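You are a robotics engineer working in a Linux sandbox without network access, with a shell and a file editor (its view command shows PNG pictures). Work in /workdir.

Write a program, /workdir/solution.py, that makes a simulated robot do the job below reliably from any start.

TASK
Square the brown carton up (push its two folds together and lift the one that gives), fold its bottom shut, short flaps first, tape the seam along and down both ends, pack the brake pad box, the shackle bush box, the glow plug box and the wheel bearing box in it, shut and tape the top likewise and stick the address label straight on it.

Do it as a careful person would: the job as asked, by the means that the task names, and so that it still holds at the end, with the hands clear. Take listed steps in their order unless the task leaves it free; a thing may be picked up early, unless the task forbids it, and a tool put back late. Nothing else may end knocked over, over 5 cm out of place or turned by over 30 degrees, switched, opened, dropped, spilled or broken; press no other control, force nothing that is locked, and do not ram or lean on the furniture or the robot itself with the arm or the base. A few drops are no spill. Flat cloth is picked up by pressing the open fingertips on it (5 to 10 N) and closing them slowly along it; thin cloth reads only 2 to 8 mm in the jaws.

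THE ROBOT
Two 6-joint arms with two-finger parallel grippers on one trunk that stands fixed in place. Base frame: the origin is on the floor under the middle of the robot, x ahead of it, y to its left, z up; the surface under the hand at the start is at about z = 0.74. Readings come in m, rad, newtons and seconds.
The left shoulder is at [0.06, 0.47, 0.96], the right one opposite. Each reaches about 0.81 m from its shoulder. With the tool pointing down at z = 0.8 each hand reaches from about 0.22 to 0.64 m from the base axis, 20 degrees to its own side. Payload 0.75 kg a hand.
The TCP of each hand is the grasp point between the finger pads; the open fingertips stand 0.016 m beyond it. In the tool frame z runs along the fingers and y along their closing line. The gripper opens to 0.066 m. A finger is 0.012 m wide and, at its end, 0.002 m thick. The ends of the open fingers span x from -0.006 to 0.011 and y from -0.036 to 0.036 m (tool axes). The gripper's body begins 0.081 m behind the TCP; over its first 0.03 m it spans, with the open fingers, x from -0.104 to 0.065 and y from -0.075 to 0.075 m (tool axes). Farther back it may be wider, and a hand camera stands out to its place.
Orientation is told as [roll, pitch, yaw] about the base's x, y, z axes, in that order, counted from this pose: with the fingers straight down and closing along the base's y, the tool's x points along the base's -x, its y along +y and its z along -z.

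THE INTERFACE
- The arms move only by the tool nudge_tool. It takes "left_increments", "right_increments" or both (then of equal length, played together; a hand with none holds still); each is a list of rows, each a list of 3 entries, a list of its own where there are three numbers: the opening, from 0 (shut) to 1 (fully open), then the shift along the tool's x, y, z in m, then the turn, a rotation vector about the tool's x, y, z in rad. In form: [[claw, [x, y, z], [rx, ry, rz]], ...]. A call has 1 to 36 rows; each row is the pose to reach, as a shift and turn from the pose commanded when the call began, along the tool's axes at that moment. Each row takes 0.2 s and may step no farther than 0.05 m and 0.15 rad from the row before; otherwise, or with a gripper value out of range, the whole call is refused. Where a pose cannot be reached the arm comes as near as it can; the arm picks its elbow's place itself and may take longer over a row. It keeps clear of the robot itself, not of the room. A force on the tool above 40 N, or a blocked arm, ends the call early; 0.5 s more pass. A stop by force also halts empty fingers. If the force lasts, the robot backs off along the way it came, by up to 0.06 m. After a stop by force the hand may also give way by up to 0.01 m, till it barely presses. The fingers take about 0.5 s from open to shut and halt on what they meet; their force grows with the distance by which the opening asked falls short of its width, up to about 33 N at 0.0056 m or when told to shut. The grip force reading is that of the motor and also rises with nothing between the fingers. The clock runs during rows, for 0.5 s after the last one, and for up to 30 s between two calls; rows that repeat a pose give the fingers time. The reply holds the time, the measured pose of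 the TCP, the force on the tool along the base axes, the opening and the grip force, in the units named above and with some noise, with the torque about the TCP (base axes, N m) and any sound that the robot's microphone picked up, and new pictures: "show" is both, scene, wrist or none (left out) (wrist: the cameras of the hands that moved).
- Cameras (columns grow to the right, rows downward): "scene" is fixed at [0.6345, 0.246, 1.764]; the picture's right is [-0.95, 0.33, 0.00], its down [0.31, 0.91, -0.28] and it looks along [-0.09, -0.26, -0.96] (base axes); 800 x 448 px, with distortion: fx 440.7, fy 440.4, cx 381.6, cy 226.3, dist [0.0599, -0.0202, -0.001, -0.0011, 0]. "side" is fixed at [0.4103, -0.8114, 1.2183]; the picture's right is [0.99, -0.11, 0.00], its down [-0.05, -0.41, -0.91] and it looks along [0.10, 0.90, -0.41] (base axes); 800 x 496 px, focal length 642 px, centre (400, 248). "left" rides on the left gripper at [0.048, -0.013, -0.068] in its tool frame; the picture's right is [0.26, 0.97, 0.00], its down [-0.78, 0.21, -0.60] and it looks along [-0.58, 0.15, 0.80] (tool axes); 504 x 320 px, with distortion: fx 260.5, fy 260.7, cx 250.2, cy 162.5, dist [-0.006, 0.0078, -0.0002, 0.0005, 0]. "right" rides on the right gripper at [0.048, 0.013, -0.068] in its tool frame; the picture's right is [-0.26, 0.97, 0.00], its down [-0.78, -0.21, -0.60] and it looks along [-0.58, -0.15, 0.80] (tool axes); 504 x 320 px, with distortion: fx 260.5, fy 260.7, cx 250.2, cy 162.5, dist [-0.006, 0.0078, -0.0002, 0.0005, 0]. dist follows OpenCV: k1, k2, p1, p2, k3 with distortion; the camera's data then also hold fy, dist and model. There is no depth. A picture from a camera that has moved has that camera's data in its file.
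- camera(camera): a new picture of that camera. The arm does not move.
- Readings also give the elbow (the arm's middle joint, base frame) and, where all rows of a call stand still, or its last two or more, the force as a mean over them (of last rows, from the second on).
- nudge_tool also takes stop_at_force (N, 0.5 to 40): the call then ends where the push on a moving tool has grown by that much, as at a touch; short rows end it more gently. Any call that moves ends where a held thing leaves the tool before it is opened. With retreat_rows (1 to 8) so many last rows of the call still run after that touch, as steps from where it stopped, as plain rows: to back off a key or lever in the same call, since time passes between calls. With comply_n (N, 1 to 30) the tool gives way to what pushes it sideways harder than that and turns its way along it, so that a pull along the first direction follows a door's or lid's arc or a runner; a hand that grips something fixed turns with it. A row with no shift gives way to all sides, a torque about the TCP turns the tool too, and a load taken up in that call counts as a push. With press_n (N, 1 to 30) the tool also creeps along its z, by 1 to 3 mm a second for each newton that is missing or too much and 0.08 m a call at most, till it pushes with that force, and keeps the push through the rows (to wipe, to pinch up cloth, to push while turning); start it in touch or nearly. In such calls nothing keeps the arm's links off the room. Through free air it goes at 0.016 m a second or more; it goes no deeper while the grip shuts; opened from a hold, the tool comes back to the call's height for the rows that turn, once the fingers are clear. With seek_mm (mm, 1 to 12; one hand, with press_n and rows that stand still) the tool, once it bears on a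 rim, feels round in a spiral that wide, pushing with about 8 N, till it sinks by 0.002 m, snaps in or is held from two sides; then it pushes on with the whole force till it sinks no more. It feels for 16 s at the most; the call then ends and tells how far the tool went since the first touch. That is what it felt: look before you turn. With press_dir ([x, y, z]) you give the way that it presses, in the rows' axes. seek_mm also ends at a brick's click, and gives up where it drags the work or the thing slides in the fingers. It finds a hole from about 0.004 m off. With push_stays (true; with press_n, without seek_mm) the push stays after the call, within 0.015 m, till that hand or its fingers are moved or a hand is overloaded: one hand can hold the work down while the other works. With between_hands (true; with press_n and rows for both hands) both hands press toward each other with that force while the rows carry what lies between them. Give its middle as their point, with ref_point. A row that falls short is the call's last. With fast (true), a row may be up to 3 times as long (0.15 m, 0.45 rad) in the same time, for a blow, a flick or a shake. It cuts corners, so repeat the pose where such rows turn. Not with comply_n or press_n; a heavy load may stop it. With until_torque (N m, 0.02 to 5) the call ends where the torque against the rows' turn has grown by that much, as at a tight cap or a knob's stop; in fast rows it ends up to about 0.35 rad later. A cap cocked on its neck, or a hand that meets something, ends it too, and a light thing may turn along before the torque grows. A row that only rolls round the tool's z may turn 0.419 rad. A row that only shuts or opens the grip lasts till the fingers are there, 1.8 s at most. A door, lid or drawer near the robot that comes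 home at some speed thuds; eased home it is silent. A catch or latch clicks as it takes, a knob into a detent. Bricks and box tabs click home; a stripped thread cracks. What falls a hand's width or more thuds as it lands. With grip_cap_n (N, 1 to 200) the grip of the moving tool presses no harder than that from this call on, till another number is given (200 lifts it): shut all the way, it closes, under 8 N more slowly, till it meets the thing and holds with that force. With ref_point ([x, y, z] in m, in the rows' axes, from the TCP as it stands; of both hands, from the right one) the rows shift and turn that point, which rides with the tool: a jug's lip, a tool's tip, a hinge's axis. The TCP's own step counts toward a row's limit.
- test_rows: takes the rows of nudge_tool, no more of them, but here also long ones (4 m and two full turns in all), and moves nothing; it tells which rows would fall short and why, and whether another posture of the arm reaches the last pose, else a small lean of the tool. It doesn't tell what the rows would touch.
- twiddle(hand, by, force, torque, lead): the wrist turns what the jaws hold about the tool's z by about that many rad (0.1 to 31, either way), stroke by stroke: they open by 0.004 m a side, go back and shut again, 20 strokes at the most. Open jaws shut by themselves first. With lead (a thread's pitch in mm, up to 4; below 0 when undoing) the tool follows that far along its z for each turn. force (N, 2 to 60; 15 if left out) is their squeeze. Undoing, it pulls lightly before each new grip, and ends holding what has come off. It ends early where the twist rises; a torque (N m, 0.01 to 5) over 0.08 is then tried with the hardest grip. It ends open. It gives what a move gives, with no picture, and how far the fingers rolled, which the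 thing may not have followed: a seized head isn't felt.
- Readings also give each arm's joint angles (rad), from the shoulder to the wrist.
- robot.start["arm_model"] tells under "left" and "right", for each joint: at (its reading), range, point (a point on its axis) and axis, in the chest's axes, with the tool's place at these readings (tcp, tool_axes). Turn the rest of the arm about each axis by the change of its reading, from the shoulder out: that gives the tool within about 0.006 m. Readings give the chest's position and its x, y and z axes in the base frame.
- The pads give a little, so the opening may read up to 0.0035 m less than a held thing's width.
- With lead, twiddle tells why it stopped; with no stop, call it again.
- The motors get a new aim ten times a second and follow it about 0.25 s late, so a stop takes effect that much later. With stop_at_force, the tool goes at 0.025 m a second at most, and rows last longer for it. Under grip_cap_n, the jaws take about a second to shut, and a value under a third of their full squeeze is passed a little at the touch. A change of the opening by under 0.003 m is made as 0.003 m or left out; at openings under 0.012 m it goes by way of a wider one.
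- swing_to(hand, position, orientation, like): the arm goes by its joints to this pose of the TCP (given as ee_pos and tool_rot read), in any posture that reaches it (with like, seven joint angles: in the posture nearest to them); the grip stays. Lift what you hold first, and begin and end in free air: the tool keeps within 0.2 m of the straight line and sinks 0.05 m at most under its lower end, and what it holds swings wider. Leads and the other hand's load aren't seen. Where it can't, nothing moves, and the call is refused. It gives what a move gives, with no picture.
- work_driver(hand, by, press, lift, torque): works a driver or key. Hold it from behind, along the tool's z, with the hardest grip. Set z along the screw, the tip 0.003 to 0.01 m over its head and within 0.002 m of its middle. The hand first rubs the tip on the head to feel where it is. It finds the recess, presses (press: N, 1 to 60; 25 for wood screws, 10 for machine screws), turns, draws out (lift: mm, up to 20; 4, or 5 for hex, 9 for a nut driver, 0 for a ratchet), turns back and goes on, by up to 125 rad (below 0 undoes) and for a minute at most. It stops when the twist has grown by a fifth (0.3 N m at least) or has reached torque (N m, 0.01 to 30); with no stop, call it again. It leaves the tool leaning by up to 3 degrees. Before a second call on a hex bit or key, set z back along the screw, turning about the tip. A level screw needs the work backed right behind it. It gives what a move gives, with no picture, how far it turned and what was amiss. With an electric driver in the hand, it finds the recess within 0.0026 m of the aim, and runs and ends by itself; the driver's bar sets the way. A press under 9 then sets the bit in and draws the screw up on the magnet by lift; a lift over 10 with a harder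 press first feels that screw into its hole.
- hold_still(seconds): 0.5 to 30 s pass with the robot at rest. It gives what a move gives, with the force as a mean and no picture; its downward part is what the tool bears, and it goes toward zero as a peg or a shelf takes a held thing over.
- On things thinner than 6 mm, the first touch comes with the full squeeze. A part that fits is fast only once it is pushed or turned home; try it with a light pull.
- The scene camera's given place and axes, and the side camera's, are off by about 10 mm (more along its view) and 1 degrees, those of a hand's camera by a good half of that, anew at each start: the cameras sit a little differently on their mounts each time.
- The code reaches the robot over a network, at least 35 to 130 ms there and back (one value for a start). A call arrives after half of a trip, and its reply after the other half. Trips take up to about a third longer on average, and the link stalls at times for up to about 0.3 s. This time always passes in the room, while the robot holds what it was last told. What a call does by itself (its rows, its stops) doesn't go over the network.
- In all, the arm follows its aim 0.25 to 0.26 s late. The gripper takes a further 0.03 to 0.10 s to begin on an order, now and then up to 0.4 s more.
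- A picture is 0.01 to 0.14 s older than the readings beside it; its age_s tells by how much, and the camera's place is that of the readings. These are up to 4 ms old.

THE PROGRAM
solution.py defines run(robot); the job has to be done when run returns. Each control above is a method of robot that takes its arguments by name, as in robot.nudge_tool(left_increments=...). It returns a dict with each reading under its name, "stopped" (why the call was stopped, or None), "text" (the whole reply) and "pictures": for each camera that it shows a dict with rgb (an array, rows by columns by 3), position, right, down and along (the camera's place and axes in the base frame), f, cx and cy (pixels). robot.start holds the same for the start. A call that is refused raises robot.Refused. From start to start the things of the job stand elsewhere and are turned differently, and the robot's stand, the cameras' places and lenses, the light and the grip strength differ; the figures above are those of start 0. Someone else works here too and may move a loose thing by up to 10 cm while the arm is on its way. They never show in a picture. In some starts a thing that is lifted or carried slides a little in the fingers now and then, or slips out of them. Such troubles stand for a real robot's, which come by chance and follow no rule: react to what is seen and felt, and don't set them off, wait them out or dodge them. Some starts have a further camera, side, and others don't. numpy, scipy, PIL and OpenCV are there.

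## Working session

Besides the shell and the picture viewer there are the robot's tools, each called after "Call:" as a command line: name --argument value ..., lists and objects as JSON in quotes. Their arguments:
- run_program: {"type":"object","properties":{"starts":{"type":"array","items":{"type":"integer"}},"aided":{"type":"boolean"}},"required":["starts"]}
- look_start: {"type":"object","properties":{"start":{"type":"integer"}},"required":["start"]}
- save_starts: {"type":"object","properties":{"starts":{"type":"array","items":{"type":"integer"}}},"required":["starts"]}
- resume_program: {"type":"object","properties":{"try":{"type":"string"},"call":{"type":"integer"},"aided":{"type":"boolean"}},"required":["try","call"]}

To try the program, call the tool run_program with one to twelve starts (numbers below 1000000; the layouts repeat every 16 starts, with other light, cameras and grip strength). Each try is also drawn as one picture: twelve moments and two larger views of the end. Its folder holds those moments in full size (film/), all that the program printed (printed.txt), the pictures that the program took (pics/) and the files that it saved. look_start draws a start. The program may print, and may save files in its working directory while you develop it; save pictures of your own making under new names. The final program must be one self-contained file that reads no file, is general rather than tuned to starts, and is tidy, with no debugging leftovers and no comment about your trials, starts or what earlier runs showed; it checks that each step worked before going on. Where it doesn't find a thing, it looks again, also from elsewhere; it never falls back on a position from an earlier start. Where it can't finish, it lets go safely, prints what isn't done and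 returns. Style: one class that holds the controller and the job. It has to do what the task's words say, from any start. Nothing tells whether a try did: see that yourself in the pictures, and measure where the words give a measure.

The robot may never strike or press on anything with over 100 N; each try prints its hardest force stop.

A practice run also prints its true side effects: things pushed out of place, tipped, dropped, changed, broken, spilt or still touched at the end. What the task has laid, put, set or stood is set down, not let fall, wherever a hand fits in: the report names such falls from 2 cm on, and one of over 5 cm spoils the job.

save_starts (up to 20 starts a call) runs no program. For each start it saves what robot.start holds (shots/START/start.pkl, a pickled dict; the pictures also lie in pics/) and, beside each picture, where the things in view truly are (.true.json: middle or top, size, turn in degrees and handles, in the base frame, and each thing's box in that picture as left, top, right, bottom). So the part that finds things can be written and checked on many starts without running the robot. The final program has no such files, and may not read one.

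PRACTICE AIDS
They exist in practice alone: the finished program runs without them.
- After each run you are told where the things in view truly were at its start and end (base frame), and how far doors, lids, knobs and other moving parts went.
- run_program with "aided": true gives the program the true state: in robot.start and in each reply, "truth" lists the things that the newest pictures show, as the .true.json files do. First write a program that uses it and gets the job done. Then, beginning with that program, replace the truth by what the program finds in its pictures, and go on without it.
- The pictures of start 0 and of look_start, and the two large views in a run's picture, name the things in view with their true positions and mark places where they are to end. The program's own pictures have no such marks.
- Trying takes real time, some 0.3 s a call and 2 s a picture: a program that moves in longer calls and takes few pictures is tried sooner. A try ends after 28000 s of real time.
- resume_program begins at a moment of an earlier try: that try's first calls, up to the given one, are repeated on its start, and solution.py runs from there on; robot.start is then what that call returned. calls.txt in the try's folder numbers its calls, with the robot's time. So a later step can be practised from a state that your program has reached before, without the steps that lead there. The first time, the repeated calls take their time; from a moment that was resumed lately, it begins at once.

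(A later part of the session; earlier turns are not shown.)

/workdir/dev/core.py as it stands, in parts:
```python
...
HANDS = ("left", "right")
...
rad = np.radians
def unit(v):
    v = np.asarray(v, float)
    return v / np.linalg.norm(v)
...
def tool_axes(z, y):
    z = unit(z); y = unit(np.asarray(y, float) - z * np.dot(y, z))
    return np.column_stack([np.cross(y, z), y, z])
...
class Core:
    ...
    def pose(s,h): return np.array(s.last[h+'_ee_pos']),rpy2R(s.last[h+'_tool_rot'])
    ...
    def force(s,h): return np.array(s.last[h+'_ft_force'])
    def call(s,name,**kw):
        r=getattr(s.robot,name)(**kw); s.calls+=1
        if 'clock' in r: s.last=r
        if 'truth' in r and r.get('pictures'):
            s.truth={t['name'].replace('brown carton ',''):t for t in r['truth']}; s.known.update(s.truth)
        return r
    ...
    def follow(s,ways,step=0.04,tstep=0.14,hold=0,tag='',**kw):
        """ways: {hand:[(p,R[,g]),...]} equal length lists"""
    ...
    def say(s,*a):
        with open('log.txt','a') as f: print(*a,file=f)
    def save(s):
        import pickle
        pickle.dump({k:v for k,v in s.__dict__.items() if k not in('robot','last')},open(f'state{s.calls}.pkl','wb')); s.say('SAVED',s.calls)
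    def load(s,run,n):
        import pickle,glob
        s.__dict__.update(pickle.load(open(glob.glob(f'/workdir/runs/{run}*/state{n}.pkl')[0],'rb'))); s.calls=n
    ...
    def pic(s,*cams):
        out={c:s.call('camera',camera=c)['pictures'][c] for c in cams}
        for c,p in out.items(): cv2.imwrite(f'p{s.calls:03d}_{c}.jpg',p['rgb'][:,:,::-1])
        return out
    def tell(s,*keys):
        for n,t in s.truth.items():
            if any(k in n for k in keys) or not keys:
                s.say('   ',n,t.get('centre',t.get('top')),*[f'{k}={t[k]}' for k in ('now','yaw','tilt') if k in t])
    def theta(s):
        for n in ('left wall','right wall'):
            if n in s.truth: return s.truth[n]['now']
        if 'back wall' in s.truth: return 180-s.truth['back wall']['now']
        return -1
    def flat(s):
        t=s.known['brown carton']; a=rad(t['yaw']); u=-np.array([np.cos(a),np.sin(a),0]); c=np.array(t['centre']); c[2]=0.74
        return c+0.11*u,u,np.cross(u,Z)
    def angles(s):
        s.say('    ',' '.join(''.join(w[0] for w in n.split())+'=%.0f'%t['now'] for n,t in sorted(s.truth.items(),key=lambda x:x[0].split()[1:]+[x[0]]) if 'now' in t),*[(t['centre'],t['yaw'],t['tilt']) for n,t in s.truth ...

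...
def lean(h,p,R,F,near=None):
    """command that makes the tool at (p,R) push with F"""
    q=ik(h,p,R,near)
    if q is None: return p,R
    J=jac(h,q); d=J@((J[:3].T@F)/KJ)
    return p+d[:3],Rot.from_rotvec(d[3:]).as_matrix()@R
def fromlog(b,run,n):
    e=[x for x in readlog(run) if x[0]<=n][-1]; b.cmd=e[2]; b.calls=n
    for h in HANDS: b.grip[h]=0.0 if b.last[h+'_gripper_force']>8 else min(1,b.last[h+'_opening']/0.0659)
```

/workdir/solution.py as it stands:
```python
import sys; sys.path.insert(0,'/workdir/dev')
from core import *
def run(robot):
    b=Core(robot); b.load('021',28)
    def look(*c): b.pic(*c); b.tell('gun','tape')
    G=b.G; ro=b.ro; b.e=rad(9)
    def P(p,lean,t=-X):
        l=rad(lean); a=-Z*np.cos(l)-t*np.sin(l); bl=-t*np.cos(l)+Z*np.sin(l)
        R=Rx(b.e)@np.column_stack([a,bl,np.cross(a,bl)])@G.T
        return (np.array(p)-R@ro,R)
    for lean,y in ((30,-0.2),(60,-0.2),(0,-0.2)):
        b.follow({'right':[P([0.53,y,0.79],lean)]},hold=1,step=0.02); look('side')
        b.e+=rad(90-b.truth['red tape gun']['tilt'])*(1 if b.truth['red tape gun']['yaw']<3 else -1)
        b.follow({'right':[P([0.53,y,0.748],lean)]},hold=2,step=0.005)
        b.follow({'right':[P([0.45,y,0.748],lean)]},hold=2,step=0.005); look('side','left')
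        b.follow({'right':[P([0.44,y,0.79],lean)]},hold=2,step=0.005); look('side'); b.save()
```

View /workdir/start0/pics/000_side.png

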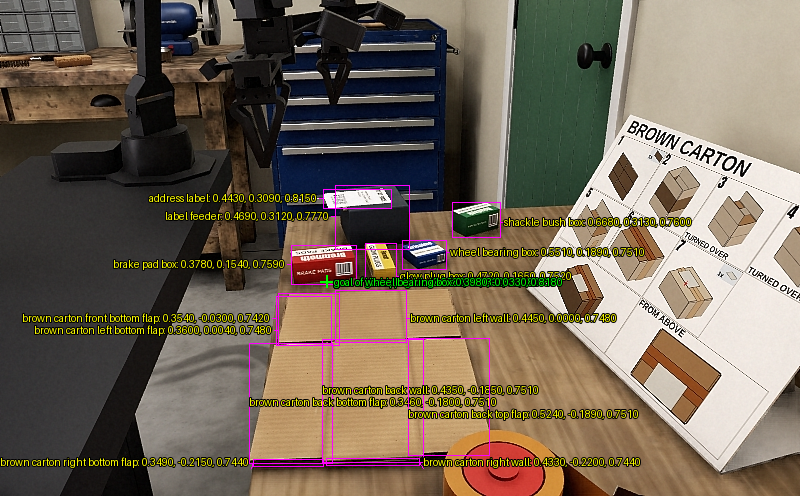

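View /workdir/start0/pics/000_scene.png

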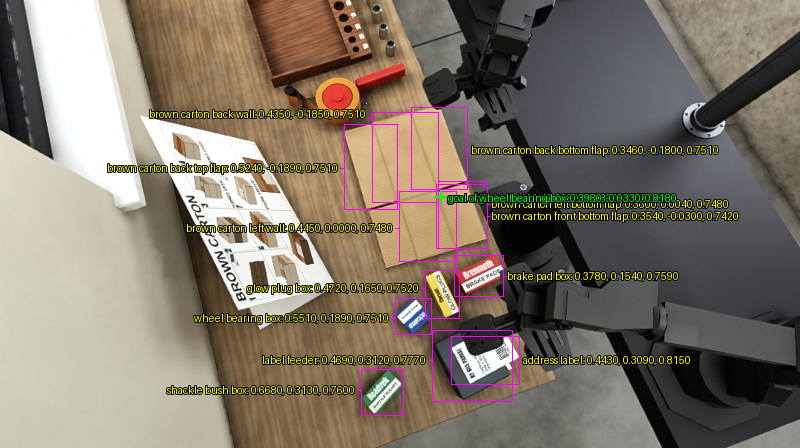

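```bash
cd /workdir; cat shots/0/pics/*scene*.true.json | python3 -c "
import json,sys
d=json.load(sys.stdin)
for t in (d if isinstance(d,list) else d.get('things',d)): print(t)
"; ls pics runs/022_start0/pics | head -30
```

```text
{'name': 'brown carton', 'centre': [0.443, -0.035, 0.742], 'size': [0.22, 0.101, 0.004], 'yaw': -93.0, 'tilt': 0, 'foot_top_z': [0.74, 0.743]}
{'name': 'brake pad box', 'centre': [0.378, 0.154, 0.759], 'size': [0.1, 0.052, 0.038], 'yaw': -174.0, 'tilt': 0, 'foot_top_z': [0.74, 0.778], 'box': [454, 255, 503, 296]}
{'name': 'brown carton inside', 'top': [0.398, -0.033, 0.818], 'size': [0.208, 0.138], 'yaw': -93.0}
{'name': 'shackle bush box', 'centre': [0.668, 0.313, 0.76], 'size': [0.08, 0.044, 0.04], 'yaw': -154.0, 'tilt': 0, 'foot_top_z': [0.74, 0.78], 'box': [361, 369, 403, 415]}
{'name': 'glow plug box', 'centre': [0.472, 0.165, 0.752], 'size': [0.1, 0.036, 0.024], 'yaw': -85.0, 'tilt': 0, 'foot_top_z': [0.74, 0.764], 'box': [425, 270, 459, 318]}
{'name': 'wheel bearing box', 'centre': [0.551, 0.189, 0.751], 'size': [0.056, 0.056, 0.022], 'yaw': 22.0, 'tilt': 0, 'foot_top_z': [0.74, 0.762], 'box': [395, 298, 431, 334]}
{'name': 'address label', 'centre': [0.443, 0.309, 0.815], 'size': [0.076, 0.114, 0.0], 'yaw': -83.0, 'tilt': 0, 'foot_top_z': [0.814, 0.816], 'box': [451, 336, 519, 384]}
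{'name': 'label feeder', 'centre': [0.469, 0.312, 0.777], 'size': [0.12, 0.118, 0.075], 'yaw': -83.0, 'tilt': 0, 'foot_top_z': [0.74, 0.815], 'box': [432, 330, 512, 401]}
{'name': 'brown carton back bottom flap', 'centre': [0.346, -0.18, 0.751], 'handles': [[0.315, -0.214, 0.751]], 'moves': 'turns', 'axis': [-0.05, -1.0, 0.0], 'pivot': [0.385, -0.182, 0.751], 'now': 0.0, 'shut_open': [90.0, 0.0], 'box': [411, 107, 467, 189]}
{'name': 'brown carton front bottom flap', 'centre': [0.354, -0.03, 0.742], 'handles': [[0.326, 0.007, 0.742]], 'moves': 'turns', 'axis': [0.05, 1.0, 0.0], 'pivot': [0.392, -0.032, 0.742], 'now': 0.0, 'shut_open': [90.0, 0.0], 'box': [438, 181, 487, 248]}
{'name': 'brown carton left bottom flap', 'centre': [0.36, 0.004, 0.748], 'handles': [[0.329, -0.018, 0.749]], 'moves': 'turns', 'axis': [-0.05, -1.0, 0.03], 'pivot': [0.398, 0.002, 0.748], 'now': 0.0, 'shut_open': [90.0, 0.0], 'box': [436, 184, 487, 248]}
{'name': 'brown carton right bottom flap', 'centre': [0.349, -0.215, 0.744], 'handles': [[0.32, -0.19, 0.744]], 'moves': 'turns', 'axis': [0.05, 1.0, -0.03], 'pivot': [0.387, -0.217, 0.744], 'now': -0.0, 'shut_open': [90.0, 0.0]}
{'name': 'brown carton back wall', 'centre': [0.435, -0.185, 0.751], 'moves': 'turns', 'axis': [-1.0, 0.05, 0.0], 'pivot': [0.429, -0.295, 0.749], 'now': 178.0, 'shut_open': [90.0, 0.0], 'box': [372, 112, 438, 202]}
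{'name': 'brown carton left wall', 'centre': [0.445, 0.0, 0.748], 'moves': 'turns', 'axis': [-1.0, 0.05, 0.0], 'pivot': [0.441, -0.075, 0.749], 'now': 2.0, 'shut_open': [90.0, 0.0], 'box': [399, 191, 456, 261]}
{'name': 'brown carton right wall', 'centre': [0.433, -0.22, 0.744], 'moves': 'turns', 'axis': [-1.0, 0.05, 0.0], 'pivot': [0.437, -0.145, 0.743], 'now': 2.0, 'shut_open': [90.0, 0.0]}
{'name': 'brown carton back top flap', 'centre': [0.524, -0.189, 0.751], 'handles': [[0.554, -0.191, 0.751]], 'moves': 'turns', 'axis': [0.05, 1.0, 0.0], 'pivot': [0.486, -0.187, 0.751], 'now': 0.0, 'shut_open': [90.0, 0.0], 'box': [344, 124, 397, 209]}
pics:

runs/022_start0/pics:
037_left.json
037_left.png
039_side.json
039_side.png
043_side.json
043_side.png
044_left.json
044_left.png
046_side.json
046_side.png
048_side.json
048_side.png
052_side.json
052_side.png
053_left.json
053_left.png
056_side.json
056_side.png
058_side.json
058_side.png
062_side.json
062_side.png
063_left.json
063_left.png
066_side.json
066_side.png
```

```bash
cd /workdir; rm -f v/m.png; python3 dev/mont.py v/m.png 2 800 runs/022_start0/pics/039_side.png runs/022_start0/pics/043_side.png runs/022_start0/pics/044_left.png runs/022_start0/pics/053_left.png; cat dev/crop.py dev/mont.py dev/top.py
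```

```text
import sys,cv2,numpy as np
# crop.py size file:x:y:halfwidth ...
S=int(sys.argv[1]); ims=[]
for a in sys.argv[2:]:
    f,x,y,r=a.split(':'); x,y,r=int(x),int(y),int(r); im=cv2.imread(f)
    c=cv2.getRectSubPix(im,(2*r,2*r),(x,y)); c=cv2.resize(c,(S,S),interpolation=cv2.INTER_CUBIC); ims.append((255*(c/255.)**0.7).astype(np.uint8))
n=max(1,1600//S); ims+= [ims[0]*0]*(-len(ims)%n if len(ims)>n else 0)
cv2.imwrite('/workdir/v/m.png',np.vstack([np.hstack(ims[i:i+n]) for i in range(0,len(ims),n)]))
import sys,cv2,numpy as np,os
out,cols,sc=sys.argv[1],int(sys.argv[2]),float(sys.argv[3]); ims=[]
W=int(sc) if sc>10 else None
for f in sys.argv[4:]:
    im=cv2.imread(f); k=W/im.shape[1] if W else sc
    im=cv2.resize(im,None,fx=k,fy=k,interpolation=cv2.INTER_AREA if k<1 else cv2.INTER_CUBIC)
    cv2.putText(im,os.path.basename(f)[:-4],(3,14),0,0.5,(0,255,255),1); ims.append(im)
h=max(i.shape[0] for i in ims); w=max(i.shape[1] for i in ims); rows=-(-len(ims)//cols)
M=np.zeros((rows*h,min(cols,len(ims))*w,3),np.uint8)
for k,i in enumerate(ims): M[k//cols*h:k//cols*h+i.shape[0],k%cols*w:k%cols*w+i.shape[1]]=i
cv2.imwrite(out,M)
import pickle,numpy as np,cv2,json,sys
def proj(c,P):
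    d=P-np.array(c['position']); x=d@np.array(c['right']); y=d@np.array(c['down']); z=d@np.array(c['along'])
    x=x/z;y=y/z; k=c.get('dist')
    if k is not None:
        r2=x*x+y*y; f=1+k[0]*r2+k[1]*r2**2+k[4]*r2**3
        x,y=x*f+2*k[2]*x*y+k[3]*(r2+2*x*x), y*f+k[2]*(r2+2*y*y)+2*k[3]*x*y
    return np.stack([c['f']*x+c['cx'],c.get('fy',c['f'])*y+c['cy']],-1)
def top(c,z=0.745,x0=0.15,x1=0.8,y0=-0.6,y1=0.45,res=0.0025):
    xs=np.arange(x1,x0,-res); ys=np.arange(y1,y0,-res)
    P=np.stack([*np.meshgrid(xs,ys,indexing='ij'),np.full((len(xs),len(ys)),z)],-1)
    uv=proj(c,P).astype(np.float32)
    return cv2.remap(c['rgb'][:,:,::-1],uv[...,0],uv[...,1],cv2.INTER_LINEAR)
if __name__=='__main__':
    ims=[]
    for s in range(16):
        d=pickle.load(open(f'/workdir/shots/{s}/start.pkl','rb'))
        im=top(d['pictures']['scene']); cv2.putText(im,str(s),(5,20),0,0.7,(0,255,255),2); ims.append(im)
    cv2.imwrite('/workdir/v/m.png',np.vstack([np.hstack(ims[i*4:i*4+4]) for i in range(4)]))
```

View /workdir/v/m.png

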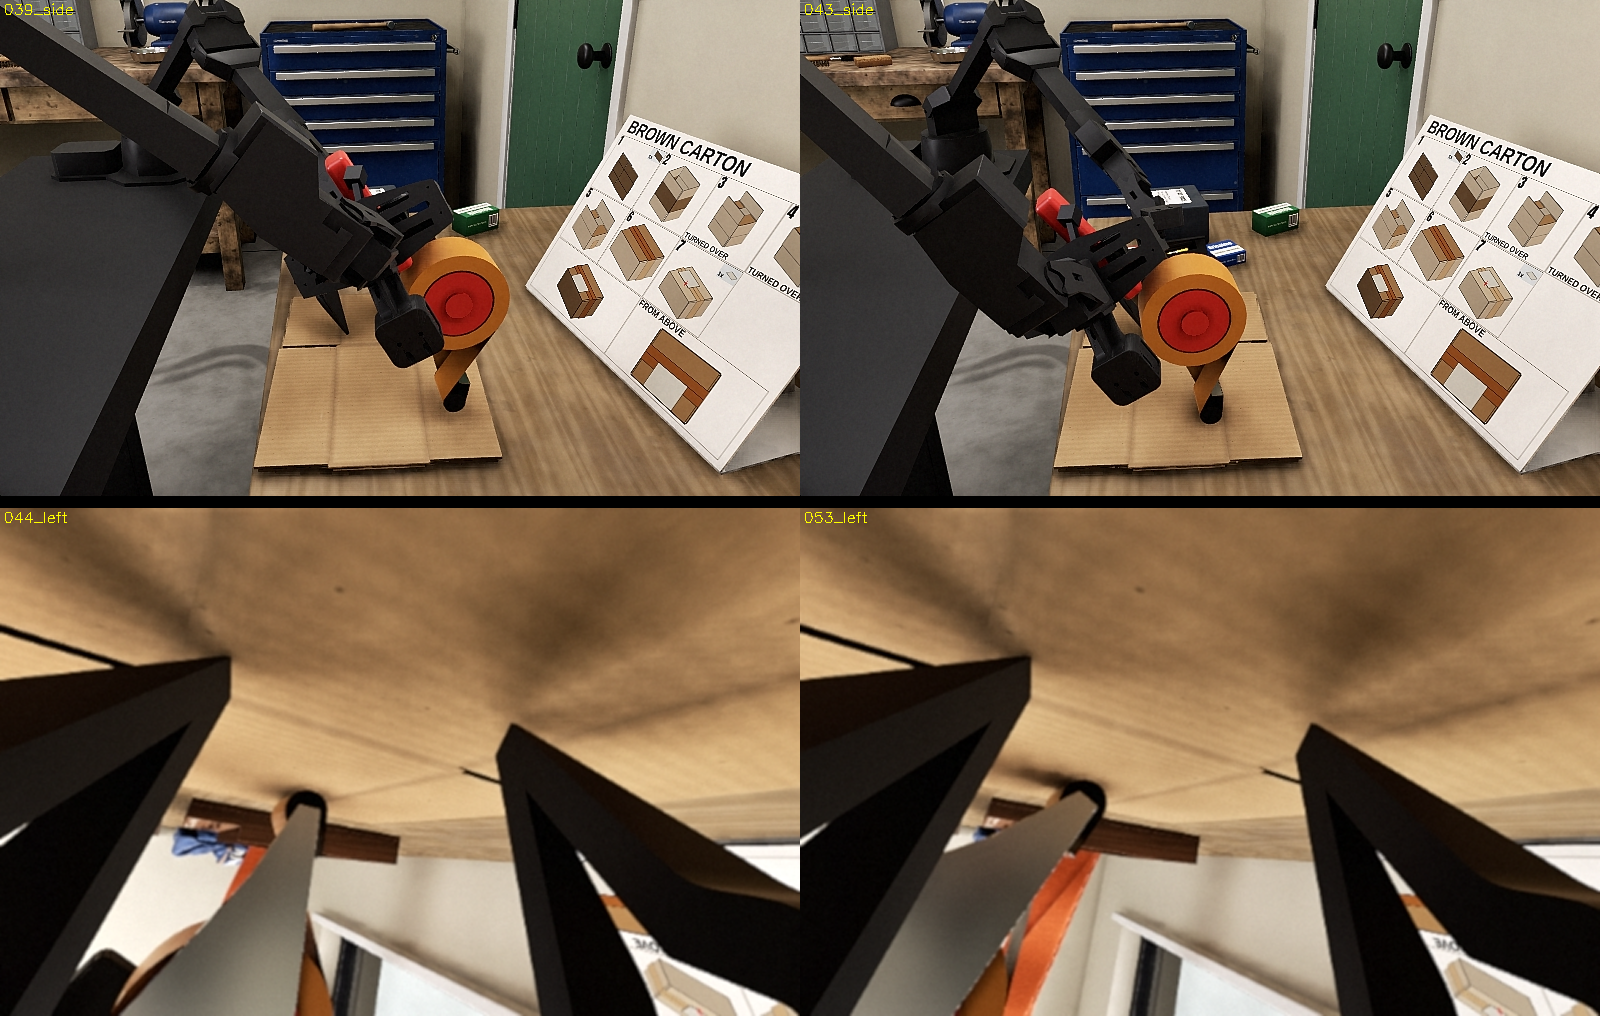

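```bash
cd /workdir; cat runs/016_start12/solution.py; cat runs/016_start12/log.txt | cut -c1-200 | head -60
```

```text
import sys; sys.path.insert(0,'/workdir/dev')
from core import *
def run(robot):
    b=Core(robot); b.grip={h:0 for h in HANDS}
    T=np.array([0,0,0.016])
    def tip(h): p,R=b.pose(h); return (p+R@T)
    LF,u,v=b.flat(); RF=LF-0.37*u
    def do(*ps,step=0.01,pic=False):
        w={'left':[],'right':[]}
        for l,r,F,dn,tl,tr in ps:
            RL=tool_axes(-Z*np.cos(rad(tl))-u*np.sin(rad(tl)),v); RR=tool_axes(-Z*np.cos(rad(tr))+u*np.sin(rad(tr)),u)
            d=unit(l-r); w['left'].append((*lean('left',l-RL@T,RL,-F*np.dot(d,u)*u-dn*Z),0)); w['right'].append((*lean('right',r-RR@T,RR,F*d),0))
        b.follow(w,step=step,hold=2)
        if pic: b.pic('side'); b.angles()
    do((LF+0.018*u+0.1*Z,RF-0.012*u+0.1*Z,0,0,23,5),(LF+0.018*u+0.01*Z,RF-0.012*u+0.01*Z,0,0,23,5),step=0.04)
    do((LF+0.018*u-0.004*Z,RF-0.012*u-0.003*Z,0,3,23,5))
    hl=tip('left')[2]-0.74; hr=tip('right')[2]-0.74
    do((LF+0.003*u+(hl-0.002)*Z,RF-0.005*u+(hr-0.002)*Z,6,3,23,5))
    l0=tip('left'); r0=tip('right'); b.say(np.round(l0-LF,4),np.round(r0-RF,4))
    def arc(th,F,sh=0,tl=23,tr=5): return (l0-0.001*Z-sh*u,r0-sh*u+0.15*(u*(1-np.cos(rad(th)))+Z*(np.sin(rad(th))-0.035)),F,2,tl,tr)
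    do(arc(2,12),arc(14,12),arc(14,19),pic=True)
    if b.theta()<4: return
    do(arc(22,12),arc(30,8),arc(40,6,0.02,28),pic=True); b.save()
    do(arc(50,5,0.04,35),arc(60,5,0.06,42),pic=True)
    do(arc(70,4,0.07,48),arc(80,4,0.08,52),arc(90,4,0.08,55),pic=True); b.save()
    do(arc(80,0,0.08,55),pic=True)
    do(arc(70,0,0.08,55),pic=True)
    do(arc(60,0,0.08,55),pic=True)
    do(arc(50,0,0.08,55),pic=True)
    b.call('hold_still',seconds=10); b.pic('side'); b.angles()
    do(arc(60,4,0.08,55),arc(70,4,0.08,55),arc(80,4,0.08,60),arc(90,4,0.08,60),arc(100,4,0.08,60),pic=True); b.save()
    do(arc(90,0,0.08,55),arc(80,0,0.08,55),arc(70,0,0.08,55),arc(60,0,0.08,55),pic=True); b.save()
1 t4  l:[0.455, 0.104, 0.768] e[0, -6, 3] F[-2, 1, 2] o0.0000 r:[0.452, -0.294, 0.769] e[-3, 4, 3] F[1, 0, 2] o0.0000
2 t5  l:[0.454, 0.104, 0.757] e[1, -7, 11] F[-2, 3, 9] o0.0000 r:[0.451, -0.292, 0.756] e[-4, 7, 3] F[-4, 0, 6] o0.0000
3 t7  l:[0.458, 0.099, 0.757] e[15, 19, 2] F[-7, 13, 7] o0.0000 r:[0.45, -0.285, 0.756] e[-1, -9, -1] F[-6, -8, 1] o0.0000
[0.0033 0.008  0.0025] [-0.0046  0.002  -0.0004]
4 t10  l:[0.459, 0.099, 0.757] e[33, 49, -9] F[-8, 26, 6] o0.0000 r:[0.447, -0.283, 0.778] e[10, -51, -13] F[-2, -22, -1] o0.0000
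     bbf=0 lbf=0 rbf=-0 btf=0 ltf=0 bw=169 lw=11 rw=11 ([0.458, -0.021, 0.742], -92.0, 0)
6 t13  l:[0.462, 0.086, 0.757] e[15, 19, 1] F[-4, 12, 7] o0.0000 r:[0.445, -0.271, 0.84] e[0, -17, -7] F[0, -7, -1] o0.0000
     bbf=0 lbf=0 rbf=-0 ltf=0 rtf=-0 bw=143 lw=37 rw=37 ([0.459, -0.036, 0.743], -93.0, 1)
SAVED 7
8 t15  l:[0.47, 0.054, 0.757] e[22, 20, 4] F[-6, 13, 9] o0.0000 r:[0.448, -0.269, 0.875] e[2, -12, -5] F[-1, -6, 1] o0.0000
     bbf=0 lbf=0 rbf=-0 btf=0 ltf=0 rtf=-0 bw=123 lw=57 rw=57 ([0.465, -0.069, 0.744], -94.0, 1)
10 t18  l:[0.466, 0.026, 0.757] e[16, 7, 8] F[2, 3, 4] o0.0000 r:[0.446, -0.211, 0.903] e[0, -5, 4] F[-5, -5, 1] o0.0000
     bbf=0 lbf=0 rbf=-0 btf=0 ltf=0 rtf=-0 bw=87 lw=93 rw=93 ([0.459, -0.097, 0.746], -95.0, 2)
SAVED 11
12 t20  l:[0.466, 0.026, 0.757] e[9, -2, 10] F[1, 2, 5] o0.0000 r:[0.448, -0.24, 0.895] e[-2, 1, -3] F[5, 2, 0] o0.0000
     bbf=0 lbf=0 rbf=-0 btf=0 ltf=0 rtf=-0 bw=97 lw=83 rw=83 ([0.46, -0.098, 0.746], -95.0, 2)
14 t21  l:[0.466, 0.026, 0.757] e[9, -2, 10] F[0, 2, 7] o0.0000 r:[0.449, -0.264, 0.887] e[-2, 1, -4] F[6, 2, 0] o0.0000
     bbf=0 lbf=0 rbf=-0 btf=0 ltf=0 rtf=-0 bw=107 lw=73 rw=73 ([0.461, -0.098, 0.745], -94.0, 2)
16 t23  l:[0.466, 0.026, 0.757] e[9, -2, 10] F[0, 2, 7] o0.0000 r:[0.45, -0.287, 0.877] e[-1, 2, -3] F[5, 2, -1] o0.0000
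     bbf=0 lbf=0 rbf=-0 ltf=0 rtf=-0 bw=117 lw=63 rw=63 ([0.462, -0.098, 0.745], -93.0, 2)
18 t25  l:[0.466, 0.026, 0.757] e[9, -2, 10] F[0, 3, 7] o0.0000 r:[0.449, -0.308, 0.862] e[-2, 2, -3] F[4, 1, 1] o0.0000
     bbf=0 lbf=0 rbf=-0 ltf=0 rtf=-0 bw=127 lw=53 rw=53 ([0.462, -0.097, 0.745], -93.0, 2)
     bbf=0 lbf=0 rbf=-0 ltf=0 rtf=-0 bw=127 lw=53 rw=53 ([0.462, -0.097, 0.745], -93.0, 2)
22 t40  l:[0.461, 0.02, 0.757] e[11, 0, 9] F[2, 1, 5] o0.0000 r:[0.445, -0.186, 0.898] e[0, -6, 1] F[-5, -5, 1] o0.0000
     bbf=0 lbf=0 rbf=-0 btf=0 ltf=0 rtf=-0 bw=75 lw=105 rw=105 ([0.452, -0.104, 0.749], -96.0, 1)
SAVED 23
24 t44  l:[0.46, 0.02, 0.757] e[3, -7, 10] F[-1, -1, 4] o0.0000 r:[0.448, -0.288, 0.877] e[-2, 1, -4] F[6, 2, 0] o0.0000
     lbf=0 rbf=-0 btf=0 ltf=0 rtf=-0 bw=114 lw=66 rw=66 ([0.457, -0.103, 0.745], -93.0, 2)
SAVED 25
```

```bash
cd /workdir; cat > dev/steps.py <<'E'
from core import *
T=np.array([0,0,0.016])
def tip(b,h): p,R=b.pose(h); return p+R@T
def open_up(b,LF,u,v):
    RF=LF-0.37*u; b.grip={h:0 for h in HANDS}
    def do(*ps,step=0.01,pic=False):
        w={'left':[],'right':[]}
        for l,r,F,dn,tl,tr in ps:
            RL=tool_axes(-Z*np.cos(rad(tl))-u*np.sin(rad(tl)),v); RR=tool_axes(-Z*np.cos(rad(tr))+u*np.sin(rad(tr)),u)
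            d=unit(l-r); w['left'].append((*lean('left',l-RL@T,RL,-F*np.dot(d,u)*u-dn*Z),0)); w['right'].append((*lean('right',r-RR@T,RR,F*d),0))
        b.follow(w,step=step,hold=2)
        if pic: b.pic('side'); b.angles()
    do((LF+0.018*u+0.1*Z,RF-0.012*u+0.1*Z,0,0,23,5),(LF+0.018*u+0.01*Z,RF-0.012*u+0.01*Z,0,0,23,5),step=0.04)
    do((LF+0.018*u-0.004*Z,RF-0.012*u-0.003*Z,0,3,23,5))
    hl=tip(b,'left')[2]-0.74; hr=tip(b,'right')[2]-0.74
    do((LF+0.003*u+(hl-0.002)*Z,RF-0.005*u+(hr-0.002)*Z,6,3,23,5))
    l0=tip(b,'left'); r0=tip(b,'right'); b.say(np.round(l0-LF,4),np.round(r0-RF,4))
    def arc(th,F,sh=0,tl=23,tr=5): return (l0-0.001*Z-sh*u,r0-sh*u+0.15*(u*(1-np.cos(rad(th)))+Z*(np.sin(rad(th))-0.035)),F,2,tl,tr)
    do(arc(2,12),arc(14,12),arc(14,19),pic=True)
    if b.theta()<4: return None
    do(arc(22,12),arc(30,8),arc(40,5),arc(48,3),pic=True)
    return do,arc
def squeeze_pose(h,c,u,w,tau=35,g=1.0):
    s=1 if h=='left' else -1
    z=-s*u*np.cos(rad(tau))-w*np.sin(rad(tau)); R=tool_axes(z,np.cross(z,-w))
    return c-R@T,R,g
E
cat > solution.py <<'E'
import sys; sys.path.insert(0,'/workdir/dev')
from steps import *
def run(robot):
    b=Core(robot); LF,u,v=b.flat()
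    do,arc=open_up(b,LF,u,v); b.save()
    LF,u,v=b.flat(); b.LF=LF
    p,R=b.pose('left')
    b.follow({'left':[(p+0.012*u,R),(p+0.015*u+0.06*Z,R)]},step=0.015); b.pic('side'); b.angles()
    w=unit(Z-v)
    b.follow({'left':[squeeze_pose('left',LF+0.01*u+0.12*Z,u,w),squeeze_pose('left',LF+0.003*u+0.075*Z,u,w)]},hold=1); b.pic('side'); b.angles(); b.save()
    p,R=b.pose('right')
    b.follow({'right':[(p-0.025*u-0.03*Z,R)]},step=0.01); b.pic('side'); b.angles()
    b.follow({'right':[(p-0.04*u-0.06*Z,R)]},step=0.01); b.pic('side'); b.angles()
    b.follow({'right':[(p-0.06*u-0.08*Z,R)]},step=0.01); b.pic('side'); b.angles(); b.save()
E
```

```text
(no output)
```

Call:
run_program --starts '[0]' --aided true

```text
start 0: the program crashed; ended at 10 s after 5 calls; force stops 0; side effects: carton is still touched; carton left is still touched; carton back is still touched; picture: runs/023_start0/film.png
truly, at the start (base frame, m): brown carton middle [0.443, -0.035, 0.742], turned -93.0 degrees; brake pad box middle [0.378, 0.154, 0.759], turned -174.0 degrees; brown carton inside top [0.398, -0.033, 0.818], turned -93.0 degrees; shackle bush box middle [0.668, 0.313, 0.76], turned -154.0 degrees; glow plug box middle [0.472, 0.165, 0.752], turned -85.0 degrees; wheel bearing box middle [0.551, 0.189, 0.751], turned 22.0 degrees; address label middle [0.443, 0.309, 0.815], turned -83.0 degrees; label feeder middle [0.469, 0.312, 0.777], turned -83.0 degrees; brown carton back bottom flap middle [0.346, -0.18, 0.751], turned to 0.0 degrees (shut 90.0, open 0.0); brown carton front bottom flap middle [0.354, -0.03, 0.742], turned to 0.0 degrees (shut 90.0, open 0.0); brown carton left bottom flap middle [0.36, 0.004, 0.748], turned to 0.0 degrees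 (shut 90.0, open 0.0); brown carton right bottom flap middle [0.349, -0.215, 0.744], turned to -0.0 degrees (shut 90.0, open 0.0); brown carton back wall middle [0.435, -0.185, 0.751], turned to 178.0 degrees (shut 90.0, open 0.0); brown carton left wall middle [0.445, 0.0, 0.748], turned to 2.0 degrees (shut 90.0, open 0.0); brown carton right wall middle [0.433, -0.22, 0.744], turned to 2.0 degrees (shut 90.0, open 0.0); brown carton back top flap middle [0.524, -0.189, 0.751], turned to 0.0 degrees (shut 90.0, open 0.0)
truly, at the end (base frame, m): brown carton middle [0.444, -0.027, 0.749], turned -94.0 degrees; brake pad box middle [0.363, 0.18, 0.759], turned -172.0 degrees; brown carton inside top [0.4, -0.019, 0.825], turned -94.0 degrees; shackle bush box middle [0.668, 0.313, 0.76], turned -154.0 degrees; glow plug box middle [0.472, 0.166, 0.752], turned -85.0 degrees; wheel bearing box middle [0.551, 0.189, 0.751], turned 22.0 degrees; address label middle [0.443, 0.309, 0.815], turned -83.0 degrees; brown carton right wall middle [0.43, -0.211, 0.762], turned to 2.0 degrees (shut 90.0, open 0.0); brown carton left wall middle [0.446, 0.009, 0.753], turned to 2.0 degrees (shut 90.0, open 0.0); brown carton back wall middle [0.433, -0.176, 0.766], turned to 178.0 degrees (shut 90.0, open 0.0); brown carton right bottom flap middle [0.345, -0.205, 0.762], turned to -0.0 degrees (shut 90.0, open 0.0); brown carton left top flap middle [0.531, 0.002, 0.753], turned to 0.0 degrees (shut 90.0, open 0.0); brown carton left bottom flap middle [0.362, 0.015, 0.754], turned to 0.0 degrees (shut 90.0, open 0.0); brown carton right top flap middle [0.515, -0.217, 0.762], turned to -0.0 degrees (shut 90.0, open 0.0); red tape gun middle [0.509, -0.381, 0.769], turned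 2.0 degrees; brown carton back bottom flap middle [0.344, -0.169, 0.767], turned to 0.0 degrees (shut 90.0, open 0.0)
truly, parts that move: brown carton back bottom flap turns from 90 (shut) to 0 (open) degrees: 0 at the start, 0 to 0 on the way, 0 at the end; brown carton front bottom flap turns from 90 (shut) to 0 (open) degrees: 0 at the start, 0 to 0 on the way, 0 at the end; brown carton left bottom flap turns from 90 (shut) to 0 (open) degrees: 0 at the start, 0 to 0 on the way, 0 at the end; brown carton right bottom flap turns from 90 (shut) to 0 (open) degrees: -0 at the start, -0 to -0 on the way, -0 at the end; brown carton back wall turns from 90 (shut) to 0 (open) degrees: 178 at the start, 178 to 178 on the way, 178 at the end; brown carton left wall turns from 90 (shut) to 0 (open) degrees: 2 at the start, 2 to 2 on the way, 2 at the end; brown carton right wall turns from 90 (shut) to 0 (open) degrees: 2 at the start, 2 to 2 on the way, 2 at the end; brown carton back top flap turns from 90 (shut) to 0 (open) degrees: 0 at the start, 0 to 0 on the way, 0 at the end
Traceback (most recent call last):
  File "solution.py", line 5, in run
    do,arc=open_up(b,LF,u,v); b.save()
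    ^^^^^^
TypeError: cannot unpack non-iterable NoneType object
```

```bash
cd /workdir; D=$(ls -d runs/* | tail -1); cat $D/log.txt; rm -f v/m.png; python3 dev/mont.py v/m.png 3 520 $D/p*.jpg
```

```text
1 t4  l:[0.455, 0.099, 0.768] e[5, 0, 3] F[-1, 0, 3] o0.0000 r:[0.429, -0.306, 0.77] e[1, 2, 4] F[1, 0, 2] o0.0000
2 t5  l:[0.454, 0.096, 0.761] e[6, -5, 15] F[-8, 6, 16] o0.0000 r:[0.427, -0.307, 0.756] e[-1, 1, 4] F[-5, -2, 4] o0.0000
3 t7  l:[0.454, 0.089, 0.761] e[18, 19, 3] F[-4, 10, 6] o0.0000 r:[0.426, -0.293, 0.757] e[-1, -6, 0] F[-5, -6, 2] o0.0000
[0.0052 0.0082 0.0066] [-0.003   0.003   0.0008]
4 t10  l:[0.454, 0.088, 0.762] e[35, 50, -8] F[-6, 26, 6] o0.0000 r:[0.422, -0.291, 0.78] e[5, -45, -14] F[1, -21, -2] o0.0000
     bbf=0 lbf=0 rbf=-0 ltf=0 rtf=-0 bw=178 lw=2 rw=2 ([0.444, -0.027, 0.749], -94.0, 3)
```

View /workdir/v/m.png

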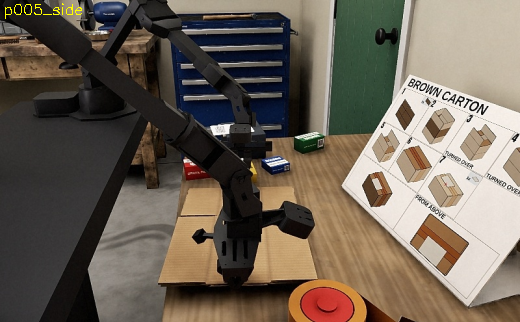

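```bash
cd /workdir; cat runs/023_start0/calls.txt; cat > solution.py <<'E'
import sys; sys.path.insert(0,'/workdir/dev')
from steps import *
def run(robot):
    b=Core(robot); fromlog(b,'023',3); b.pic('side'); LF,u,v=b.flat(); RF=LF-0.37*u
    b.tell('box')
    l0=tip(b,'left'); r0=tip(b,'right'); b.say(l0-LF,r0-RF)
    def P(l,r,F,dn,tl=23,tr=5):
        RL=tool_axes(-Z*np.cos(rad(tl))-u*np.sin(rad(tl)),v); RR=tool_axes(-Z*np.cos(rad(tr))+u*np.sin(rad(tr)),u)
        return {'left':[(*lean('left',l-RL@T,RL,-F*u-dn*Z),0)],'right':[(*lean('right',r-RR@T,RR,F*u),0)]}
    b.follow(P(l0+0.002*u-0.006*Z,r0,0,5),hold=2)
    l0[2]=tip(b,'left')[2]
    b.follow(P(l0,r0,5,2),hold=2)
    for F in (10,15,20,25,30):
        b.follow({'left':[(None,None)],'right':[(b.cmd['right'][0]+(0.025 if F==10 else 0)*Z,None)]},step=0.004,hold=8,press_n=F,between_hands=True)
        for h in HANDS: b.cmd[h]=b.pose(h)
        b.say(b.last['text'][-600:]); b.pic('side'); b.angles()
        if b.theta()>6: break
E
```

```text
1 4.0 s nudge_tool
2 5.3 s nudge_tool
3 7.1 s nudge_tool
4 10.1 s nudge_tool
5 10.1 s camera
```

Call:
resume_program --try "023_start0" --call 3 --aided true

```text
start 0: the program ran to its end; ended at 20 s after 11 calls; force stops 0; side effects: carton is still touched; carton left is still touched; carton back is still touched; picture: runs/024_start0/film.png
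truly, at the start (base frame, m): brown carton middle [0.443, -0.035, 0.742], turned -93.0 degrees; brake pad box middle [0.378, 0.154, 0.759], turned -174.0 degrees; brown carton inside top [0.398, -0.033, 0.818], turned -93.0 degrees; shackle bush box middle [0.668, 0.313, 0.76], turned -154.0 degrees; glow plug box middle [0.472, 0.165, 0.752], turned -85.0 degrees; wheel bearing box middle [0.551, 0.189, 0.751], turned 22.0 degrees; address label middle [0.443, 0.309, 0.815], turned -83.0 degrees; label feeder middle [0.469, 0.312, 0.777], turned -83.0 degrees; brown carton back bottom flap middle [0.346, -0.18, 0.751], turned to 0.0 degrees (shut 90.0, open 0.0); brown carton front bottom flap middle [0.354, -0.03, 0.742], turned to 0.0 degrees (shut 90.0, open 0.0); brown carton left bottom flap middle [0.36, 0.004, 0.748], turned to 0.0 degrees (shut 90.0, open 0.0); brown carton right bottom flap middle [0.349, -0.215, 0.744], turned to -0.0 degrees (shut 90.0, open 0.0); brown carton back wall middle [0.435, -0.185, 0.751], turned to 178.0 degrees (shut 90.0, open 0.0); brown carton left wall middle [0.445, 0.0, 0.748], turned to 2.0 degrees (shut 90.0, open 0.0); brown carton right wall middle [0.433, -0.22, 0.744], turned to 2.0 degrees (shut 90.0, open 0.0); brown carton back top flap middle [0.524, -0.189, 0.751], turned to 0.0 degrees (shut 90.0, open 0.0)
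truly, at the end (base frame, m): brown carton middle [0.472, -0.028, 0.742], turned -97.0 degrees; brake pad box middle [0.363, 0.18, 0.759], turned -172.0 degrees; brown carton inside top [0.427, -0.023, 0.819], turned -97.0 degrees; shackle bush box middle [0.668, 0.313, 0.76], turned -154.0 degrees; glow plug box middle [0.472, 0.166, 0.752], turned -85.0 degrees; wheel bearing box middle [0.551, 0.189, 0.751], turned 22.0 degrees; address label middle [0.443, 0.309, 0.815], turned -83.0 degrees; brown carton left wall middle [0.476, 0.008, 0.757], turned to 8.5 degrees (shut 90.0, open 0.0); brown carton right wall middle [0.45, -0.211, 0.753], turned to 8.5 degrees (shut 90.0, open 0.0); brown carton back wall middle [0.454, -0.175, 0.768], turned to 171.5 degrees (shut 90.0, open 0.0); brown carton right bottom flap middle [0.366, -0.201, 0.753], turned to -0.0 degrees (shut 90.0, open 0.0); brown carton left bottom flap middle [0.392, 0.018, 0.757], turned to 0.0 degrees (shut 90.0, open 0.0); brown carton left top flap middle [0.56, -0.002, 0.757], turned to 0.0 degrees (shut 90.0, open 0.0); brown carton right top flap middle [0.535, -0.221, 0.753], turned to -0.0 degrees (shut 90.0, open 0.0); red tape gun middle [0.509, -0.381, 0.769], turned 2.0 degrees; brown carton back bottom flap middle [0.366, -0.165, 0.768], turned to 0.0 degrees (shut 90.0, open 0.0)
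truly, parts that move: brown carton back bottom flap turns from 90 (shut) to 0 (open) degrees: 0 at the start, 0 to 0 on the way, 0 at the end; brown carton front bottom flap turns from 90 (shut) to 0 (open) degrees: 0 at the start, 0 to 0 on the way, 0 at the end; brown carton left bottom flap turns from 90 (shut) to 0 (open) degrees: 0 at the start, 0 to 0 on the way, 0 at the end; brown carton right bottom flap turns from 90 (shut) to 0 (open) degrees: -0 at the start, -0 to -0 on the way, -0 at the end; brown carton back wall turns from 90 (shut) to 0 (open) degrees: 178 at the start, 171.5 to 178 on the way, 171.5 at the end; brown carton left wall turns from 90 (shut) to 0 (open) degrees: 2 at the start, 2 to 8.5 on the way, 8.5 at the end; brown carton right wall turns from 90 (shut) to 0 (open) degrees: 2 at the start, 2 to 8.5 on the way, 8.5 at the end; brown carton back top flap turns from 90 (shut) to 0 (open) degrees: 0 at the start, 0 to 0 on the way, 0 at the end
```

```bash
cd /workdir; D=$(ls -d runs/* | tail -1); cat $D/log.txt | grep -v '^left_\|^right_\|^chest\|joints'
```

```text
    brake pad box [0.363, 0.18, 0.759] yaw=-172.0 tilt=0
    shackle bush box [0.668, 0.313, 0.76] yaw=-154.0 tilt=0
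    glow plug box [0.472, 0.166, 0.752] yaw=-85.0 tilt=0
    wheel bearing box [0.551, 0.189, 0.751] yaw=22.0 tilt=0
[0.00119585 0.00020042 0.00663829] [-0.00061014 -0.00538904  0.0007848 ]
5 t8  l:[0.454, 0.089, 0.761] e[3, -5, 14] F[-4, 2, 12] o0.0000 r:[0.426, -0.294, 0.757] e[0, -1, 0] F[-2, -2, 0] o0.0000
6 t10  l:[0.455, 0.089, 0.761] e[11, 13, 0] F[-6, 10, 3] o0.0000 r:[0.425, -0.293, 0.758] e[1, -11, -1] F[-4, -8, 0] o0.0000
7 t13  l:[0.461, 0.087, 0.761] e[18, 11, 2] F[-6, 15, 7] o0.0000 r:[0.425, -0.293, 0.773] e[1, -13, 5] F[-2, -13, -3] o0.0000
0.3111, 1.116]
     bbf=0 lbf=0 rbf=-0 ltf=0 rtf=-0 bw=178 lw=2 rw=2 ([0.449, -0.028, 0.747], -95.0, 2)
9 t16  l:[0.467, 0.087, 0.761] e[6, 4, 9] F[-8, 19, 9] o0.0000 r:[0.43, -0.292, 0.776] e[4, 0, 10] F[-6, -18, 1] o0.0000
22, 0.31, 1.1131]
     bbf=0 lbf=0 rbf=-0 ltf=0 rtf=-0 bw=178 lw=2 rw=2 ([0.455, -0.028, 0.747], -95.0, 3)
11 t18  l:[0.475, 0.087, 0.761] e[8, 5, 12] F[-7, 24, 10] o0.0000 r:[0.434, -0.292, 0.777] e[4, 0, 13] F[-8, -25, 4] o0.0000
 0.3101, 1.108]
     bbf=0 lbf=0 rbf=-0 ltf=0 rtf=-0 bw=178 lw=2 rw=2 ([0.462, -0.028, 0.748], -96.0, 3)
13 t20  l:[0.486, 0.086, 0.761] e[12, 5, 16] F[-7, 28, 11] o0.0000 r:[0.439, -0.291, 0.775] e[6, 0, 17] F[-10, -29, 5] o0.0000
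3101, 1.1019]
     bbf=0 lbf=0 rbf=-0 ltf=0 rtf=-0 bw=172 lw=8 rw=8 ([0.472, -0.028, 0.742], -97.0, 0)
```

```bash
cd /workdir; cat > solution.py <<'E'
import sys; sys.path.insert(0,'/workdir/dev')
from steps import *
def run(robot):
    b=Core(robot); b.grip={h:0 for h in HANDS}
    def trial(ls,tl,rs,tr,up=0.0):
        LF,u,v=b.flat(); RF=LF-0.37*u
        RL=tool_axes(-Z*np.cos(rad(tl))-u*np.sin(rad(tl)),v if ls=='n' else -u); RR=tool_axes(-Z*np.cos(rad(tr))+u*np.sin(rad(tr)),-v if rs=='n' else u)
        def do(*ps,step=0.01,hold=2):
            w={'left':[],'right':[]}
            for l,r,F,dn,dr in ps:
                d=unit(l-r); w['left'].append((*lean('left',l-RL@T,RL,-F*u-dn*Z),0)); w['right'].append((*lean('right',r-RR@T,RR,F*d-dr*Z),0))
            b.follow(w,step=step,hold=hold)
        do((LF+0.014*u+0.04*Z,RF-0.012*u+0.04*Z,0,0,0),step=0.04,hold=0)
        do((LF+0.014*u-0.004*Z,RF-0.012*u-0.004*Z,0,3,3))
        hl=tip(b,'left')[2]-0.74; hr=tip(b,'right')[2]-0.74
        if up: do((LF+0.014*u+hl*Z,RF-0.012*u+(hr+up+0.004)*Z,0,3,0)); 
        do((LF+0.003*u+(hl-0.002)*Z,RF-0.003*u+(hr+up)*Z,6,3,0))
        l0=tip(b,'left'); r0=tip(b,'right')
        res=None
        for F in (7,10,13,16,19,22):
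            do((l0-0.001*Z,r0+0.025*Z+0.002*u,F,2,0)); b.call('camera',camera='left'); 
            if b.theta()<0: b.call('camera',camera='side')
            if b.theta()>4 or b.last['stopped']: res=F; break
        b.say('RES',ls,tl,rs,tr,up,'h',round(hl*1000,1),round(hr*1000,1),round((r0[2]-0.74-hr)*1000,1),'F',res,'theta',b.theta(),np.round(b.force('left')@u),np.round(b.force('right')@u))
        do((l0,r0+0.002*Z,3,0,0),(l0+0.012*u,r0-0.012*u,0,0,0),(l0+0.012*u+0.04*Z,r0-0.012*u+0.04*Z,0,0,0),step=0.02,hold=0)
        b.call('camera',camera='side'); b.say('RES  after',b.theta())
    trial('n',23,'w',5)
    trial('n',23,'w',20)
    trial('n',23,'w',26)
    trial('n',18,'w',20)
    trial('n',28,'w',20)
    trial('w',24,'w',20)
    trial('w',30,'w',20)
    trial('n',23,'n',17)
    trial('n',23,'n',27,0.004)
E
```

```text
(no output)
```

Call:
run_program --starts '[12]' --aided true

```text
start 12: the program ran to its end; ended at 145 s after 152 calls; force stops 3, the hardest at 43 N; side effects: tape gun was pushed out of place; picture: runs/025_start12/film.png
truly, at the start (base frame, m): brown carton middle [0.455, -0.025, 0.742], turned -90.0 degrees; brake pad box middle [0.33, 0.177, 0.759], turned -94.0 degrees; brown carton inside top [0.41, -0.025, 0.818], turned -90.0 degrees; shackle bush box middle [0.678, 0.224, 0.76], turned 68.0 degrees; glow plug box middle [0.415, 0.177, 0.752], turned -91.0 degrees; wheel bearing box middle [0.542, 0.268, 0.751], turned 94.0 degrees; address label middle [0.39, 0.317, 0.815], turned -90.0 degrees; brown carton front bottom flap middle [0.366, -0.025, 0.742], turned to 0.0 degrees (shut 90.0, open 0.0); brown carton left bottom flap middle [0.37, 0.01, 0.748], turned to 0.0 degrees (shut 90.0,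 open 0.0); brown carton back bottom flap middle [0.366, -0.175, 0.751], turned to 0.0 degrees (shut 90.0, open 0.0); brown carton left wall middle [0.455, 0.01, 0.748], turned to 2.0 degrees (shut 90.0, open 0.0); brown carton back wall middle [0.455, -0.175, 0.751], turned to 178.0 degrees (shut 90.0, open 0.0); brown carton right bottom flap middle [0.37, -0.21, 0.744], turned to -0.0 degrees (shut 90.0, open 0.0); brown carton right wall middle [0.455, -0.21, 0.744], turned to 2.0 degrees (shut 90.0, open 0.0); brown carton left top flap middle [0.54, 0.01, 0.748], turned to 0.0 degrees (shut 90.0, open 0.0); brown carton front top flap middle [0.544, -0.025, 0.742], turned to 0.0 degrees (shut 90.0, open 0.0)
truly, at the end (base frame, m): brake pad box middle [0.33, 0.177, 0.759], turned -94.0 degrees; brown carton inside top [0.398, -0.022, 0.818], turned -85.0 degrees; shackle bush box middle [0.678, 0.224, 0.76], turned 68.0 degrees; glow plug box middle [0.415, 0.177, 0.752], turned -91.0 degrees; wheel bearing box middle [0.542, 0.268, 0.751], turned 94.0 degrees; address label middle [0.39, 0.317, 0.815], turned -90.0 degrees; brown carton left wall middle [0.44, 0.017, 0.748], turned to 2.0 degrees (shut 90.0, open 0.0); brown carton left bottom flap middle [0.355, 0.009, 0.748], turned to 0.0 degrees (shut 90.0, open 0.0); brown carton left top flap middle [0.524, 0.025, 0.748], turned to 0.0 degrees (shut 90.0, open 0.0); brown carton right wall middle [0.46, -0.203, 0.744], turned to 2.0 degrees (shut 90.0, open 0.0); red tape gun middle [0.527, -0.434, 0.769], turned 2.0 degrees; brown carton front bottom flap middle [0.354, -0.026, 0.742], turned to 0.1 degrees (shut 90.0, open 0.0); brown carton front top flap middle [0.531, -0.01, 0.742], turned to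 0.0 degrees (shut 90.0, open 0.0); brown carton right top flap middle [0.544, -0.195, 0.744], turned to -0.1 degrees (shut 90.0, open 0.0); brown carton right bottom flap middle [0.375, -0.21, 0.744], turned to -0.1 degrees (shut 90.0, open 0.0); brown carton back wall middle [0.457, -0.167, 0.751], turned to 178.0 degrees (shut 90.0, open 0.0)
truly, parts that move: brown carton front bottom flap turns from 90 (shut) to 0 (open) degrees: 0 at the start, 0 to 0.1 on the way, 0.1 at the end; brown carton left bottom flap turns from 90 (shut) to 0 (open) degrees: 0 at the start, 0 to 0 on the way, 0 at the end; brown carton back bottom flap turns from 90 (shut) to 0 (open) degrees: 0 at the start, 0 to 0.1 on the way, 0.1 at the end; brown carton left wall turns from 90 (shut) to 0 (open) degrees: 2 at the start, 2 to 9.7 on the way, 2 at the end; brown carton back wall turns from 90 (shut) to 0 (open) degrees: 178 at the start, 170.3 to 178 on the way, 178 at the end; brown carton right bottom flap turns from 90 (shut) to 0 (open) degrees: -0 at the start, -0.1 to -0 on the way, -0.1 at the end; brown carton right wall turns from 90 (shut) to 0 (open) degrees: 2 at the start, 2 to 9.7 on the way, 2 at the end; brown carton left top flap turns from 90 (shut) to 0 (open) degrees: 0 at the start, 0 to 0 on the way, 0 at the end
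```

```bash
cd /workdir; D=$(ls -d runs/* | tail -1); grep RES $D/log.txt
```

```text
RES n 23 w 5 0.0 h 2.6 -2.3 1.0 F 19 theta 9.7 24.0 -25.0
RES  after 2.0
RES n 23 w 20 0.0 h 2.1 11.3 -2.0 F None theta 2.0 3.0 -1.0
RES  after 2.0
RES n 23 w 26 0.0 h 2.2 16.4 -1.9 F None theta 2.0 4.0 -1.0
RES  after 2.0
RES n 18 w 20 0.0 h 1.6 33.8 -5.3 F None theta 2.0 5.0 -1.0
RES  after 2.0
RES n 28 w 20 0.0 h 2.7 38.7 -2.6 F None theta 2.0 3.0 -0.0
RES  after 2.0
RES w 24 w 20 0.0 h 3.7 36.6 -2.0 F None theta 2.0 3.0 -0.0
RES  after 2.0
RES w 30 w 20 0.0 h 2.5 -1.4 0.2 F None theta 2.0 4.0 -0.0
RES  after 2.0
RES n 23 n 17 0.0 h 2.3 -0.5 0.9 F None theta 2.0 3.0 -0.0
RES  after 2.0
RES n 23 n 27 0.004 h 2.5 -0.1 1.3 F None theta 2.0 3.0 0.0
RES  after 2.0
```

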